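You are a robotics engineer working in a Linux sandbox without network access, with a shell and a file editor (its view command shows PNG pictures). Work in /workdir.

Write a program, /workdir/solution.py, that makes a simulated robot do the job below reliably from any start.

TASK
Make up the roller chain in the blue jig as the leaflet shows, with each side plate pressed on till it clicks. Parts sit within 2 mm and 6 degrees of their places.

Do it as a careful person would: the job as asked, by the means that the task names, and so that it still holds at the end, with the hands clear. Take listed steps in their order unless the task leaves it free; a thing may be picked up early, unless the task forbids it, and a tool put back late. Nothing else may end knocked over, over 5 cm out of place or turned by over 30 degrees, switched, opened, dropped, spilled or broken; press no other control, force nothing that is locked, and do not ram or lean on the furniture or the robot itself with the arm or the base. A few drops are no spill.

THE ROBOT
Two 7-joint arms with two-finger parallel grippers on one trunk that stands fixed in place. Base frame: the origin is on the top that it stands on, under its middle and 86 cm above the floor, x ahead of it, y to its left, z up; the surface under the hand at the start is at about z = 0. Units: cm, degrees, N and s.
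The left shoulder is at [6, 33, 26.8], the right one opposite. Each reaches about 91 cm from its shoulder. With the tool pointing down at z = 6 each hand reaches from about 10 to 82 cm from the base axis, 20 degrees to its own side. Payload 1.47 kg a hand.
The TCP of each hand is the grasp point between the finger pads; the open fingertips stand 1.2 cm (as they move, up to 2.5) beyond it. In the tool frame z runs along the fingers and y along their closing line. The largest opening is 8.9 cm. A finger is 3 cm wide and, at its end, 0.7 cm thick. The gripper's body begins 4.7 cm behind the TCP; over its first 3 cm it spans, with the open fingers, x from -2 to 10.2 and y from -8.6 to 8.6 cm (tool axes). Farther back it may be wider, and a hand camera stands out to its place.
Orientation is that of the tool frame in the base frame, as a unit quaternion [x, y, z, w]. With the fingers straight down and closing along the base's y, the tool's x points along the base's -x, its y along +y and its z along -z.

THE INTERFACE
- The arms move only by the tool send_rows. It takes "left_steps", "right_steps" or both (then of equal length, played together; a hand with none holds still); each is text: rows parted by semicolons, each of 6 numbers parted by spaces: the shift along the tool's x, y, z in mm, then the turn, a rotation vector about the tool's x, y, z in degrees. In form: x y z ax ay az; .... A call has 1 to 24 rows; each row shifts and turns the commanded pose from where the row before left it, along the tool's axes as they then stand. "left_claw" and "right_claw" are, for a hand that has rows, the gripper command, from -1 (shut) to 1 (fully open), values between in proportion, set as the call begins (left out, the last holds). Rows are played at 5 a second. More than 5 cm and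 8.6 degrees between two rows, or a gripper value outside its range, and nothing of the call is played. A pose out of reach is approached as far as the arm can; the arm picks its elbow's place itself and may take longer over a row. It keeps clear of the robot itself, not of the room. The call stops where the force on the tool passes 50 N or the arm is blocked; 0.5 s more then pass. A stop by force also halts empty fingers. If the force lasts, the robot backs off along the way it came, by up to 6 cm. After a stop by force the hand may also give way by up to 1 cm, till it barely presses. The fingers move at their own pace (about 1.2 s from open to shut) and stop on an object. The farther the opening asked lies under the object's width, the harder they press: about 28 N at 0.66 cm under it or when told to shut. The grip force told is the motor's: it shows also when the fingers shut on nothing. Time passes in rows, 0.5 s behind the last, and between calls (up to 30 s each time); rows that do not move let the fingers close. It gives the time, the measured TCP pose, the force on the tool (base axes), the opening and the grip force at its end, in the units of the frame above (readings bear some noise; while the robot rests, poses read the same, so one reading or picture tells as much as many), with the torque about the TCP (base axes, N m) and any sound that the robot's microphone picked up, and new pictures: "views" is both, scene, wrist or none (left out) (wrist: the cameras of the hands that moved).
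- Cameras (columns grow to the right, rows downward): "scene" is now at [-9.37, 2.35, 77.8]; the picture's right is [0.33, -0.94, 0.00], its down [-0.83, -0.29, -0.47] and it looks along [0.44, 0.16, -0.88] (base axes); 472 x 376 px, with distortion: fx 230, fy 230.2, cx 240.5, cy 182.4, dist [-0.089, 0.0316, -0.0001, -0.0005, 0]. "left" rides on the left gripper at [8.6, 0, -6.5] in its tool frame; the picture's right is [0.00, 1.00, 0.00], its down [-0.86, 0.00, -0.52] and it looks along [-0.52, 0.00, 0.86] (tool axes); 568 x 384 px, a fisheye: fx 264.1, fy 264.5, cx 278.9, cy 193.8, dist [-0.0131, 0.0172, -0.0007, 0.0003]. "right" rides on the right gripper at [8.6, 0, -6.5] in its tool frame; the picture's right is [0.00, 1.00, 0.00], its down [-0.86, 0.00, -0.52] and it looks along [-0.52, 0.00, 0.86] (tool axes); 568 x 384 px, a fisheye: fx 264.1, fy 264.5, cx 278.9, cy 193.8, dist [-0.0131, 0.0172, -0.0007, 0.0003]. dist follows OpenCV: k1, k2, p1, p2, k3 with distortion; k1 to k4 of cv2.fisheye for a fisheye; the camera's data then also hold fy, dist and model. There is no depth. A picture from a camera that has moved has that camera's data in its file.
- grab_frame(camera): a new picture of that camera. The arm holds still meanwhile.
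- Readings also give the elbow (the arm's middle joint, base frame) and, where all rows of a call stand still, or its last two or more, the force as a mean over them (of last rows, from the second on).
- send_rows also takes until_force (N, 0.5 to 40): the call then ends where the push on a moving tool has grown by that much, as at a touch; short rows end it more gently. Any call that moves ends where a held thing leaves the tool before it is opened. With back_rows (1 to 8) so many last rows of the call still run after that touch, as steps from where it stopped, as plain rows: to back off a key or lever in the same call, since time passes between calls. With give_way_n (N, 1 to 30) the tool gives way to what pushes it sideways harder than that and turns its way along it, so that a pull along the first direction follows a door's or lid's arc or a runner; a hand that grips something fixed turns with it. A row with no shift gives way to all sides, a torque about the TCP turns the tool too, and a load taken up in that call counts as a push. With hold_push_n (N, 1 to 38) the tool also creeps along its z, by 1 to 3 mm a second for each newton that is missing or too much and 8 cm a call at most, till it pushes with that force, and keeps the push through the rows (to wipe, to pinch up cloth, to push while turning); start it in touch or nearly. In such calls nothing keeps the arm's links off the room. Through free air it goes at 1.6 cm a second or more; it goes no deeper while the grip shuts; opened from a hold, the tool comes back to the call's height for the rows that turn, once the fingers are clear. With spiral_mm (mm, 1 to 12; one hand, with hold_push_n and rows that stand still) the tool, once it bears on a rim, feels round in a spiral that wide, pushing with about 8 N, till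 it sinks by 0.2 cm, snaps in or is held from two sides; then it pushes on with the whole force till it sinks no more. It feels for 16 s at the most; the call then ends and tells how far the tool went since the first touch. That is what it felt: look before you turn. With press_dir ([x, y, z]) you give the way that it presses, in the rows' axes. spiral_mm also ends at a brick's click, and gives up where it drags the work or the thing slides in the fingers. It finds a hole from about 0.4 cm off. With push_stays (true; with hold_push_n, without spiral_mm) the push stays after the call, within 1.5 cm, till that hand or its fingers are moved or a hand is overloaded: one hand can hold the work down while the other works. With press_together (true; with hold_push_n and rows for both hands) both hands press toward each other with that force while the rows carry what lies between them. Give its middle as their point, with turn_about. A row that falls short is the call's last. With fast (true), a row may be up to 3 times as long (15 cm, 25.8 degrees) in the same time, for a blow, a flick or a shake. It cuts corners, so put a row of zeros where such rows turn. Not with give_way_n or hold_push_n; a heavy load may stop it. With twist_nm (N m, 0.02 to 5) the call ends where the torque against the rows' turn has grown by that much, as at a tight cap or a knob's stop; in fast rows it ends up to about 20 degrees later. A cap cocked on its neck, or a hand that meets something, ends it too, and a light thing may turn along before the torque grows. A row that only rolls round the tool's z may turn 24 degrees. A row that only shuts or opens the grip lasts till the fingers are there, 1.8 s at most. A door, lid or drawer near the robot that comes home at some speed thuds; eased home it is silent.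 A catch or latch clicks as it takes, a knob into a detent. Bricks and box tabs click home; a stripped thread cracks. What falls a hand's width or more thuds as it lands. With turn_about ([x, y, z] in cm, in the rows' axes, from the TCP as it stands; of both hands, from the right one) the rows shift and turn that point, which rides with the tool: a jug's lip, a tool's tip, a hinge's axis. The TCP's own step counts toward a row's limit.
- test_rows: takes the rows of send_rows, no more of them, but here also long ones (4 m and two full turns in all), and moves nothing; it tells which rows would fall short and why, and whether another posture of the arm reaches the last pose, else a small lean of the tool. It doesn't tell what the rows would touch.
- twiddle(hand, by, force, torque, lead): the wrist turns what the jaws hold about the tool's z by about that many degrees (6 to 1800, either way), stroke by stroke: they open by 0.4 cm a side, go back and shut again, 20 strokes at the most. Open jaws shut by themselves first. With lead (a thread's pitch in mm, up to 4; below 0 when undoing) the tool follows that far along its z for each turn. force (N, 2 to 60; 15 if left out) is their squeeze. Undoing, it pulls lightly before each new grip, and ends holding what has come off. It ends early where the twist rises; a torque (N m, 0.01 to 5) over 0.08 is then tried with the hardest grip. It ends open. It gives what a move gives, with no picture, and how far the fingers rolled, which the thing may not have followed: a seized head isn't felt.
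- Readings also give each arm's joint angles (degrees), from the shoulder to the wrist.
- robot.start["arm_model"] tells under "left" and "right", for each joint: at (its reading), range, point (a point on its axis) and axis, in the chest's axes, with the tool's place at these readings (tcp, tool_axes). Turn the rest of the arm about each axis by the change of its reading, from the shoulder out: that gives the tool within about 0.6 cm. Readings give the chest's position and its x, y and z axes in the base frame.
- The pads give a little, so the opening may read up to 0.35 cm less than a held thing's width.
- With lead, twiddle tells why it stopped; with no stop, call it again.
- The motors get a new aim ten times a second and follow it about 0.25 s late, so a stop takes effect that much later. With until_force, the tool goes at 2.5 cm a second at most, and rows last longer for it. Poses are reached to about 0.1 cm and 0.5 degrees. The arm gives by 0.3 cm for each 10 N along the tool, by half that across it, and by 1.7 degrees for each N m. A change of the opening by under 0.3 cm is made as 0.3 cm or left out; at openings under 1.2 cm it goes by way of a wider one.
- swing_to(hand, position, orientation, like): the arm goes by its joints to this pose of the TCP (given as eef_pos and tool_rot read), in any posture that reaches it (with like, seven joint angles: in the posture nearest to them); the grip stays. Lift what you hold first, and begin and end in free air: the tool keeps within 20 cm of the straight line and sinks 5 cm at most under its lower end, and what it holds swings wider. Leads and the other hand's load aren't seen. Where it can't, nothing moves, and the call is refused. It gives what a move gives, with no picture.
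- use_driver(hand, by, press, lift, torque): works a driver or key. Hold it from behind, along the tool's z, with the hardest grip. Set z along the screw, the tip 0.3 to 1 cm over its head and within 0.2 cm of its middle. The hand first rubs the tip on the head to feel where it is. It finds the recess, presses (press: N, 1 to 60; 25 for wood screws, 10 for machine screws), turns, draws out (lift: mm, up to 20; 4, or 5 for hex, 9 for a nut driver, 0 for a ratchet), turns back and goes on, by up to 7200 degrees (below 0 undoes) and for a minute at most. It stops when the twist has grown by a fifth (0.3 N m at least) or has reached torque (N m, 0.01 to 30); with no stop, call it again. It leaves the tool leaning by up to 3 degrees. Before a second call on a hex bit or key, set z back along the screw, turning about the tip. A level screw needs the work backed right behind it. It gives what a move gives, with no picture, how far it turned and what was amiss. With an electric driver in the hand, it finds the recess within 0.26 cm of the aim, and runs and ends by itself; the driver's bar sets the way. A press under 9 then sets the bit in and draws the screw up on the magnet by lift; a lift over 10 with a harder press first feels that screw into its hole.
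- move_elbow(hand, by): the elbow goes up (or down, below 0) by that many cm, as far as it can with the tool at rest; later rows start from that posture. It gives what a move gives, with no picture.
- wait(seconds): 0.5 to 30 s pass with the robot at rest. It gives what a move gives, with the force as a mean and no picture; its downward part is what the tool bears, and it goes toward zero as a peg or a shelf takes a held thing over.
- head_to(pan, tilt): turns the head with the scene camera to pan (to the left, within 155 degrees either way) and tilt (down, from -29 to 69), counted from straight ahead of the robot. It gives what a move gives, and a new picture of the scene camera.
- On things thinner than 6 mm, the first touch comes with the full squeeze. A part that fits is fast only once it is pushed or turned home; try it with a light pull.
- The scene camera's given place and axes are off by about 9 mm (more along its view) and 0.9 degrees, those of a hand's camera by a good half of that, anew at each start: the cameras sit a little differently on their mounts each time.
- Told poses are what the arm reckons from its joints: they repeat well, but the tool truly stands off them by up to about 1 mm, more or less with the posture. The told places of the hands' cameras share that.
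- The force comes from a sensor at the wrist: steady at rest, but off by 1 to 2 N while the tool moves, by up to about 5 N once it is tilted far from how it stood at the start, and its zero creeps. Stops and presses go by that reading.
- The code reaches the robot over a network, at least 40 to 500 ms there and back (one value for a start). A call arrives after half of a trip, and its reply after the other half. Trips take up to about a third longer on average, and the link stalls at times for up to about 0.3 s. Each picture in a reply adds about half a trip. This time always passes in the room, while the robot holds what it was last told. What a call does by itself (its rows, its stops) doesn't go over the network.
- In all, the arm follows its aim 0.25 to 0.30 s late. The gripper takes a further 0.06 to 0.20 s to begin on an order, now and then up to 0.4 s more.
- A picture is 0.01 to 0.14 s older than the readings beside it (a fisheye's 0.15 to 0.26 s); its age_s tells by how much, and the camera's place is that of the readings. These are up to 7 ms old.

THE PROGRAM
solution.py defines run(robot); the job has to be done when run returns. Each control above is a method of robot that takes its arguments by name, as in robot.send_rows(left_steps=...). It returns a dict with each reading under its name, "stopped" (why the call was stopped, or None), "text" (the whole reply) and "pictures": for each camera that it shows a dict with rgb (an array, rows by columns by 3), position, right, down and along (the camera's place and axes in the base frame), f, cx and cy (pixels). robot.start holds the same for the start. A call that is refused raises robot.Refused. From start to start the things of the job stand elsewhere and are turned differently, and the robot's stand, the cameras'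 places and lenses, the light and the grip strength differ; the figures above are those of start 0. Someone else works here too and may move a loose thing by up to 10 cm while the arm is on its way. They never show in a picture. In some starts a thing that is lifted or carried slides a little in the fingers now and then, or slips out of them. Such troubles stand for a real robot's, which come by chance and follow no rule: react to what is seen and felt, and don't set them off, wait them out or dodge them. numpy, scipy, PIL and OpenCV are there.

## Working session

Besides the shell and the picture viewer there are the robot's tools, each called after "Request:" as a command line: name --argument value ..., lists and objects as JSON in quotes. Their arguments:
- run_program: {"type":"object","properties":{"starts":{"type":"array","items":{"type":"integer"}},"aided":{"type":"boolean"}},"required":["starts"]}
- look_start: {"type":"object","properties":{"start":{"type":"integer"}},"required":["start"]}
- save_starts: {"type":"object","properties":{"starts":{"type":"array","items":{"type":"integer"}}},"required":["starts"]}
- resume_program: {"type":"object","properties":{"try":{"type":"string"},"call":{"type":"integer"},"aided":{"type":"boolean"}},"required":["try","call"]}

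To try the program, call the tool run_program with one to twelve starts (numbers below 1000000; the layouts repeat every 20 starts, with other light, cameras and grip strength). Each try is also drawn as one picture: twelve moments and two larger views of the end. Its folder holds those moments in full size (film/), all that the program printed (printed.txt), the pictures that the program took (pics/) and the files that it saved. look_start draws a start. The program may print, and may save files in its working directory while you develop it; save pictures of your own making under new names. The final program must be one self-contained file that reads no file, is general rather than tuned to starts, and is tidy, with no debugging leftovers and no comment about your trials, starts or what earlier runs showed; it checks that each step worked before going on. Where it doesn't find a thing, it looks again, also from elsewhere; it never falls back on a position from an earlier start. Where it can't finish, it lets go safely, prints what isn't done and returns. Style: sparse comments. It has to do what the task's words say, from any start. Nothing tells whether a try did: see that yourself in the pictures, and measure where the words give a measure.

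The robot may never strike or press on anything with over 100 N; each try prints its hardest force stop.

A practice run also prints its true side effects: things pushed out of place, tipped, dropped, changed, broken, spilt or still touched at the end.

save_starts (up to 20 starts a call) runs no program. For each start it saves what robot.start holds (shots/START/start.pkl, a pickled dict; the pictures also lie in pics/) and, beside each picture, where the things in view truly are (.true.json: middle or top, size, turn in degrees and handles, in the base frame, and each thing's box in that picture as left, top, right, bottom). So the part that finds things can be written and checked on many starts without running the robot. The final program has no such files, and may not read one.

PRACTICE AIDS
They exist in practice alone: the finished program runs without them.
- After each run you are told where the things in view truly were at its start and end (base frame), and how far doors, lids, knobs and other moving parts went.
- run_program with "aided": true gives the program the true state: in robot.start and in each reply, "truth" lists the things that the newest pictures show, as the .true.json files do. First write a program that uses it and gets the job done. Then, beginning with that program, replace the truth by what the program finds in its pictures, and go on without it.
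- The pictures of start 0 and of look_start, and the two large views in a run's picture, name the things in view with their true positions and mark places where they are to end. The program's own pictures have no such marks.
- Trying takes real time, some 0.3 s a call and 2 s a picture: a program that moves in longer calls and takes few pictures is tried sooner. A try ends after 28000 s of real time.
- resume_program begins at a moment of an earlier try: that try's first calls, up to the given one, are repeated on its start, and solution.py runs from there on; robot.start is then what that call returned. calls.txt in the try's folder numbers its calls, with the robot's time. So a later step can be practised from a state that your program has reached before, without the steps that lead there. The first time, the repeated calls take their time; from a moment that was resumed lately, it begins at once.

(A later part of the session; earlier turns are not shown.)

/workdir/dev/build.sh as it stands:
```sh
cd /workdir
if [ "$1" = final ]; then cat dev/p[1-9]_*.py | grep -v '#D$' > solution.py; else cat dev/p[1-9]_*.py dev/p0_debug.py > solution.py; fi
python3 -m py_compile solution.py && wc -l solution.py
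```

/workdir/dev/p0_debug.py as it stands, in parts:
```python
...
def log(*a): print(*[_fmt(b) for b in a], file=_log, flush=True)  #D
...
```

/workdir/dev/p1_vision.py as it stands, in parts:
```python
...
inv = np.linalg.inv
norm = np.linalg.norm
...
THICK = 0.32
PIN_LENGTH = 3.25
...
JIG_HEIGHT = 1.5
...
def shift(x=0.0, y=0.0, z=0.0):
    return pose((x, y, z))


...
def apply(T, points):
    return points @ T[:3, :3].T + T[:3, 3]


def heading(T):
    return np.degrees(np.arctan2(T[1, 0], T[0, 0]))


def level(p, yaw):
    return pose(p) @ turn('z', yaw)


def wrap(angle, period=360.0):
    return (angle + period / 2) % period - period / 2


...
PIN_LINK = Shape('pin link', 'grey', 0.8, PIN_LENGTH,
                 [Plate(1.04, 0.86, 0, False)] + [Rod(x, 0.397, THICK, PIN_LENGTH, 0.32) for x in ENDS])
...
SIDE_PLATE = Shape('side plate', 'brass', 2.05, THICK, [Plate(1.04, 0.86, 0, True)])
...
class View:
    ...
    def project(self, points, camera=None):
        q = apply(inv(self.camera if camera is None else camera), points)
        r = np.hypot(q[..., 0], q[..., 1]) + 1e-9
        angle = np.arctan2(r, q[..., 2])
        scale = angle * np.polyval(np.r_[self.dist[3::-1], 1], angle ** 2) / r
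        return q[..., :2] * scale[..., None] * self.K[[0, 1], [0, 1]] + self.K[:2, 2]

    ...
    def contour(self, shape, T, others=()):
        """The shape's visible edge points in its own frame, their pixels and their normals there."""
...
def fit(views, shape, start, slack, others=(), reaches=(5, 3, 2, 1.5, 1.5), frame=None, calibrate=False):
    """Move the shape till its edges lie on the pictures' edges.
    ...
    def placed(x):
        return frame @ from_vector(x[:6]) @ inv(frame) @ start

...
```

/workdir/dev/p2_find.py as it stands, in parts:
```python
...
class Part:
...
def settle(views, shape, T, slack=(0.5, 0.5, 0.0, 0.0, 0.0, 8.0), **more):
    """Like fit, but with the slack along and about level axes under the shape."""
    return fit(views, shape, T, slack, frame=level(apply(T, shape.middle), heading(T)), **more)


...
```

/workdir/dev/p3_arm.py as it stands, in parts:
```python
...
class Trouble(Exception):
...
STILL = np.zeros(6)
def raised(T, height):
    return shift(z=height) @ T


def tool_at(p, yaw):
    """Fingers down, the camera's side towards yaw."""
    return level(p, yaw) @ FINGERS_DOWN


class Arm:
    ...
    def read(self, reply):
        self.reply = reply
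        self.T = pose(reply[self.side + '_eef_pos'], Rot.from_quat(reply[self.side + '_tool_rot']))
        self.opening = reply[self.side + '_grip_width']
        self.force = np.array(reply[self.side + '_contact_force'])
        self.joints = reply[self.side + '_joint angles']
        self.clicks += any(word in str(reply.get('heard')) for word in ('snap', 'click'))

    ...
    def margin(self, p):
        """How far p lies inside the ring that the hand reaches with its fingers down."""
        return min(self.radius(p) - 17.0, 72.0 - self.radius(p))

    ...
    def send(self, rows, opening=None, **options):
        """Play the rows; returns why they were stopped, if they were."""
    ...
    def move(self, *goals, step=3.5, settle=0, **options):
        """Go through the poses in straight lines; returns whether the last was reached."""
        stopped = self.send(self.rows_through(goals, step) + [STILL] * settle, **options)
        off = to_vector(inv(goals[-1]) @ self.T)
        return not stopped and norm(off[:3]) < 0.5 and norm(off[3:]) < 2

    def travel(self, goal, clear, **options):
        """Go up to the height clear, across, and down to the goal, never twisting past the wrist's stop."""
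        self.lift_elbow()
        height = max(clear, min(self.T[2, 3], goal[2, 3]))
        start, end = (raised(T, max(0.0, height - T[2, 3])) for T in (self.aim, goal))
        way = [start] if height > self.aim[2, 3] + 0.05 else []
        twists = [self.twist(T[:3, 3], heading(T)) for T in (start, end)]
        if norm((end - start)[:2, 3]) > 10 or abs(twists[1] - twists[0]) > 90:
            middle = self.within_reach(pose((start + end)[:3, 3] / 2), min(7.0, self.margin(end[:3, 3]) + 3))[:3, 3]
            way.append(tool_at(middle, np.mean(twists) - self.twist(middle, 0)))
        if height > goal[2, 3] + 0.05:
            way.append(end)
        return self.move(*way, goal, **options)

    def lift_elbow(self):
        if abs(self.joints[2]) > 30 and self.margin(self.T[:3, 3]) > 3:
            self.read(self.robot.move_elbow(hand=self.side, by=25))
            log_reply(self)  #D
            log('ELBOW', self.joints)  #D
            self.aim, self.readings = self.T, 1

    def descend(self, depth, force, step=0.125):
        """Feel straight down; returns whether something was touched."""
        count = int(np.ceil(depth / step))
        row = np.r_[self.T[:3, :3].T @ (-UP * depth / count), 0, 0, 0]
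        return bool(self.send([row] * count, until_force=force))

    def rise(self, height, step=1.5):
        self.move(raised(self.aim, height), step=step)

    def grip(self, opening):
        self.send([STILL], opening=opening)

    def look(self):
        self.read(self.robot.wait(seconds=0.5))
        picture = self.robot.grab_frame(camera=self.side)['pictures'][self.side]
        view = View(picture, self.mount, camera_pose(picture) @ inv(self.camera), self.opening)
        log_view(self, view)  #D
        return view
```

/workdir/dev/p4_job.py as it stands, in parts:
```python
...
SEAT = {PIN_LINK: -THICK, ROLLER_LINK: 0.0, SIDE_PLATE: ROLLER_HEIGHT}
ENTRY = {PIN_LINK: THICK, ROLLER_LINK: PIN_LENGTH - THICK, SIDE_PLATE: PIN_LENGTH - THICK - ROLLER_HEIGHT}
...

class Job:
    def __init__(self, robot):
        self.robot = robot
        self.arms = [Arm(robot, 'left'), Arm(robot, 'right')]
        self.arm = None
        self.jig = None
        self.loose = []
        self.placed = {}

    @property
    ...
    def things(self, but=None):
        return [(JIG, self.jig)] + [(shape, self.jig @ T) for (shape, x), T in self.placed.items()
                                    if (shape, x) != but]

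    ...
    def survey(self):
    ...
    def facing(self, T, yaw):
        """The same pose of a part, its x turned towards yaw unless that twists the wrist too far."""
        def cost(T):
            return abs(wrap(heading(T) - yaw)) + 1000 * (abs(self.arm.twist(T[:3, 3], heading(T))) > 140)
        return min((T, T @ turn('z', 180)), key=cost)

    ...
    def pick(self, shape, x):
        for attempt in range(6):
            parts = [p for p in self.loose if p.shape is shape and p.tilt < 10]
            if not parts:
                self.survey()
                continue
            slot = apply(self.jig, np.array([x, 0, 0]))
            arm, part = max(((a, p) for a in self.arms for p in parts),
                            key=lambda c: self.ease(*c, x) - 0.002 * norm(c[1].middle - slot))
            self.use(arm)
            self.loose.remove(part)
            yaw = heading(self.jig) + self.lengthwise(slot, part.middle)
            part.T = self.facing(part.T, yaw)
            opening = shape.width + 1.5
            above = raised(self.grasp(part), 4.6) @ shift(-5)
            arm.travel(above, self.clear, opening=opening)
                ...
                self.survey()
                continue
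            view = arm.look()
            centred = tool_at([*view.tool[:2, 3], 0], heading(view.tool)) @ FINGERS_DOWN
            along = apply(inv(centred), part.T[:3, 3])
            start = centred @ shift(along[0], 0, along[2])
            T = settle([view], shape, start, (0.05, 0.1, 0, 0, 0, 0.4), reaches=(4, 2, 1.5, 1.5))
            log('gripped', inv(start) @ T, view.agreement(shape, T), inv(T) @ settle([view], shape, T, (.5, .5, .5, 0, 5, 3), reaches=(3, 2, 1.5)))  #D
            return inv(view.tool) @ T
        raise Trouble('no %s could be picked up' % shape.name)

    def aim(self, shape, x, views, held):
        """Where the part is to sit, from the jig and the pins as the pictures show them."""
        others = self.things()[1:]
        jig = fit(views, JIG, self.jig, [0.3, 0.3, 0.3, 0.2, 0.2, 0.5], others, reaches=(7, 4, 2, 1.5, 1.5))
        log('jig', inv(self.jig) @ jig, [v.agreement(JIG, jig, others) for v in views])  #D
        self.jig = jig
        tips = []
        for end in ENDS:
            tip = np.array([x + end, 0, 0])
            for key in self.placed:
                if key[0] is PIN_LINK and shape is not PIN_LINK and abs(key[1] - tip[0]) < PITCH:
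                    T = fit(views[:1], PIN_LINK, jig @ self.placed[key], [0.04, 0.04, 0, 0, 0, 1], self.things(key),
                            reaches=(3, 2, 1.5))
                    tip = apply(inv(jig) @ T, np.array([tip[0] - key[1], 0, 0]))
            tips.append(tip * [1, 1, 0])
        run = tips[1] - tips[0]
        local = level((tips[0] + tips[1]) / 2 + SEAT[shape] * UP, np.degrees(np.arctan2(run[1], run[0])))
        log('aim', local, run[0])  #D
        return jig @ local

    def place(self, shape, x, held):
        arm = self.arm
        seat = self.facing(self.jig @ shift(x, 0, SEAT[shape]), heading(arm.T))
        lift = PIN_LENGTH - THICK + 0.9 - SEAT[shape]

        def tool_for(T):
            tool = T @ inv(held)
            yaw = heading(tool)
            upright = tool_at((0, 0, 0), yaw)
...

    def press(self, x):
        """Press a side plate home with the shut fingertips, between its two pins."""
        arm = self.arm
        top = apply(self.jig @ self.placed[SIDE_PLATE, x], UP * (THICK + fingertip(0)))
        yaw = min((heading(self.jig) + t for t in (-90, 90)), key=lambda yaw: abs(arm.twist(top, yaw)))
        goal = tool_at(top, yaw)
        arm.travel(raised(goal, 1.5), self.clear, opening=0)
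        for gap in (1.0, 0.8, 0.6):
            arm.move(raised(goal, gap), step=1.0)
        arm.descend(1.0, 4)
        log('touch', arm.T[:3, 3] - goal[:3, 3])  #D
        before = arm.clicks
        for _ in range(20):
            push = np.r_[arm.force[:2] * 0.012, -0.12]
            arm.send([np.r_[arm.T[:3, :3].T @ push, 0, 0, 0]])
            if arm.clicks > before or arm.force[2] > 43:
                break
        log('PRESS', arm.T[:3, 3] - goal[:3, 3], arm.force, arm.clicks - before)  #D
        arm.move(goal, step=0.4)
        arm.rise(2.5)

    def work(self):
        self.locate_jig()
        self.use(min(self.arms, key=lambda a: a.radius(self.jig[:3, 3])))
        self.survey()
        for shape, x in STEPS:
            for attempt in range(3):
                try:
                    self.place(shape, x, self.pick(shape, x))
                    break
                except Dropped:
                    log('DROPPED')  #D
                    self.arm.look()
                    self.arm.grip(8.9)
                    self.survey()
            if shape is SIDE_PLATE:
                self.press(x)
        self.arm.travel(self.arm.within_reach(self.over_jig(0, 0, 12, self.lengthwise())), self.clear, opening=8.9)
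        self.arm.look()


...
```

```bash
cd /workdir && python3 - <<'E'
import re
s=open('dev/p4_job.py').read()
s=s.replace('''class Job:
    def __init__''','''class Grip:
    """A part in the fingers, and how it looked when it was taken."""

    def __init__(self, shape, view, T):
        self.shape, self.held = shape, inv(view.tool) @ T
        self.agreement = view.agreement(shape, T)
        self.look = self.measure(view)

    def measure(self, view):
        T = view.tool @ self.held
        return inv(T) @ settle([view], self.shape, T, (0.3, 0.03, 0.3, 0, 5, 0.3), reaches=(4, 3, 2, 1.5))

    def slid(self, view):
        T = view.tool @ self.held
        now = self.measure(view)
        points, _, normals = view.contour(self.shape, T)
        moved = ((view.project(apply(T @ now, points)) - view.project(apply(T @ self.look, points))) * normals).sum(1)
        agreement = view.agreement(self.shape, T)
        log('held', self.shape.name[0], self.agreement, agreement, 'px', np.sqrt(np.mean(moved ** 2)), inv(self.look) @ now)  #D
        return np.sqrt(np.mean(moved ** 2)) > 0.8 or agreement < 0.6 * self.agreement

    def tool_for(self, T):
        """The upright tool pose that puts the part at T."""
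        yaw = heading(T @ inv(self.held))
        return tool_at(T[:3, 3] - apply(tool_at((0, 0, 0), yaw), self.held[:3, 3]), yaw)


class Job:
    def __init__''')
s=s.replace("            return inv(view.tool) @ T\n","            return Grip(shape, view, T)\n")
s=s.replace("def aim(self, shape, x, views, held)","def aim(self, shape, x, views)")
a=s.index("    def place(self"); b=s.index("    def press(self")
s=s[:a]+'''    def free_spot(self, near):
        """A place on the bare board, clear of everything, as close to near as may be."""
        local = np.array([[x, y, -JIG_HEIGHT] for x in np.arange(-26, 27, 1.0) for y in np.arange(-8, 12.1, 1.0)])
        spots = apply(self.jig, local[(abs(local[:, 0]) > 16.5) | (local[:, 1] < -7.5)])
        room = np.array([min([6.5, self.arm.margin(s) + 2] + [norm((s - p.middle)[:2]) for p in self.loose])
                         for s in spots])
        return spots[np.argmax(room - 0.01 * norm(spots - near, axis=1))]

    def set_down(self, grip):
        arm = self.arm
        T = self.facing(level(self.free_spot(arm.T[:3, 3]), heading(self.jig)), heading(arm.T))
        goal = grip.tool_for(T)
        arm.travel(raised(goal, 1.5), goal[2, 3] + JIG_HEIGHT + PIN_LENGTH + 0.6, step=2.5)
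        arm.descend(2.0, 4)
        log('SET DOWN', inv(self.jig) @ T, arm.T[2, 3] - goal[2, 3])  #D
        arm.grip(grip.shape.width + 1.5)
        arm.rise(4)
        self.loose.append(Part(grip.shape, T))

    def insert(self, grip, seat):
        """Feel the held part into its seat; returns whether it went in."""
        arm, shape = self.arm, grip.shape
        ring, fit_in, force = (0.06, 0.16, 4) if shape is PIN_LINK else (0.1, 0.4, 8)
        for dx, dy in ((0, 0), (0, 0), (-1, 0), (1, 0), (0, -1), (0, 1)):
            goal = grip.tool_for(seat @ shift(ring * dx, ring * dy))
            for gap in (0.65, 0.45, 0.3, 0.15):
                arm.move(raised(goal, ENTRY[shape] + gap), step=1.0, settle=1)
            log('lined up', (arm.T[:3, 3] - goal[:3, 3]), heading(arm.T) - heading(goal))  #D
            arm.descend(ENTRY[shape] + 0.6, force, 0.08 if shape is PIN_LINK else 0.125)
            short = arm.T[2, 3] - goal[2, 3]
            log('INSERT', shape.name, dx, dy, apply(inv(goal), arm.T[:3, 3]), arm.force)  #D
            if fit_in < short < (0.45 if shape is PIN_LINK else ENTRY[shape] - 0.4):
                arm.send([STILL] * 2, hold_push_n=force + 2, spiral_mm=2)
                short = arm.T[2, 3] - goal[2, 3]
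                log('SPIRAL', apply(inv(goal), arm.T[:3, 3]), arm.force)  #D
            if short < max(fit_in, ENTRY[shape] - 0.6):
                return True
            arm.rise(ENTRY[shape] + 0.8 - short, step=0.5)
        return False

    def place(self, grip, x):
        arm, shape = self.arm, grip.shape
        seat = self.facing(self.jig @ shift(x, 0, SEAT[shape]), heading(arm.T))
        hover = raised(grip.tool_for(seat), PIN_LENGTH - THICK + 0.9 - SEAT[shape])
        arm.rise(1.0, step=0.5)
        arm.travel(hover @ shift(-5), hover[2, 3], step=2.5)
        first = arm.look()
        grip.slid(first)  #D
        arm.move(hover, step=2.5)
        second = arm.look()
        if grip.slid(second):
            log('SLID')  #D
            return self.set_down(grip)
        seat = self.facing(self.aim(shape, x, [first, second]), heading(arm.T))
        if not self.insert(grip, seat):
            log('MISSED')  #D
            return self.set_down(grip)
        arm.grip(shape.width + 1.2)
        arm.rise(self.clear - arm.T[2, 3])
        arm.move(arm.aim @ shift(-3), opening=6)
        view = arm.look()
        T = fit([view], shape, seat, [0.1, 0.1, 0.1, 0, 0, 2], self.things(), reaches=(4, 2, 1.5))
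        log('placed', shape.name[0], inv(self.jig) @ T, view.agreement(shape, T, self.things()))  #D
        local = inv(self.jig) @ seat
        self.placed[shape, x] = level(local[:3, 3], wrap(heading(local), 180))

'''+s[b:]
s=s.replace('''            for attempt in range(3):
                try:
                    self.place(shape, x, self.pick(shape, x))
                    break
''','''            for attempt in range(5):
                try:
                    self.place(self.pick(shape, x), x)
                    if (shape, x) in self.placed:
                        break
''').replace('''                    self.survey()
            if shape is SIDE_PLATE:''','''                    self.survey()
            else:
                raise Trouble('a %s would not go into its place' % shape.name)
            if shape is SIDE_PLATE:''').replace("        for attempt in range(6):\n            parts","        for attempt in range(4):\n            parts")
open('dev/p4_job.py','w').write(s)
s=open('dev/p3_arm.py').read()
s=s.replace("        self.lift_elbow()\n        height","        if self.T[2, 3] > clear - 0.5:\n            self.lift_elbow()\n        height")
open('dev/p3_arm.py','w').write(s)
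E
sh dev/build.sh
```

```text
1030 solution.py
```

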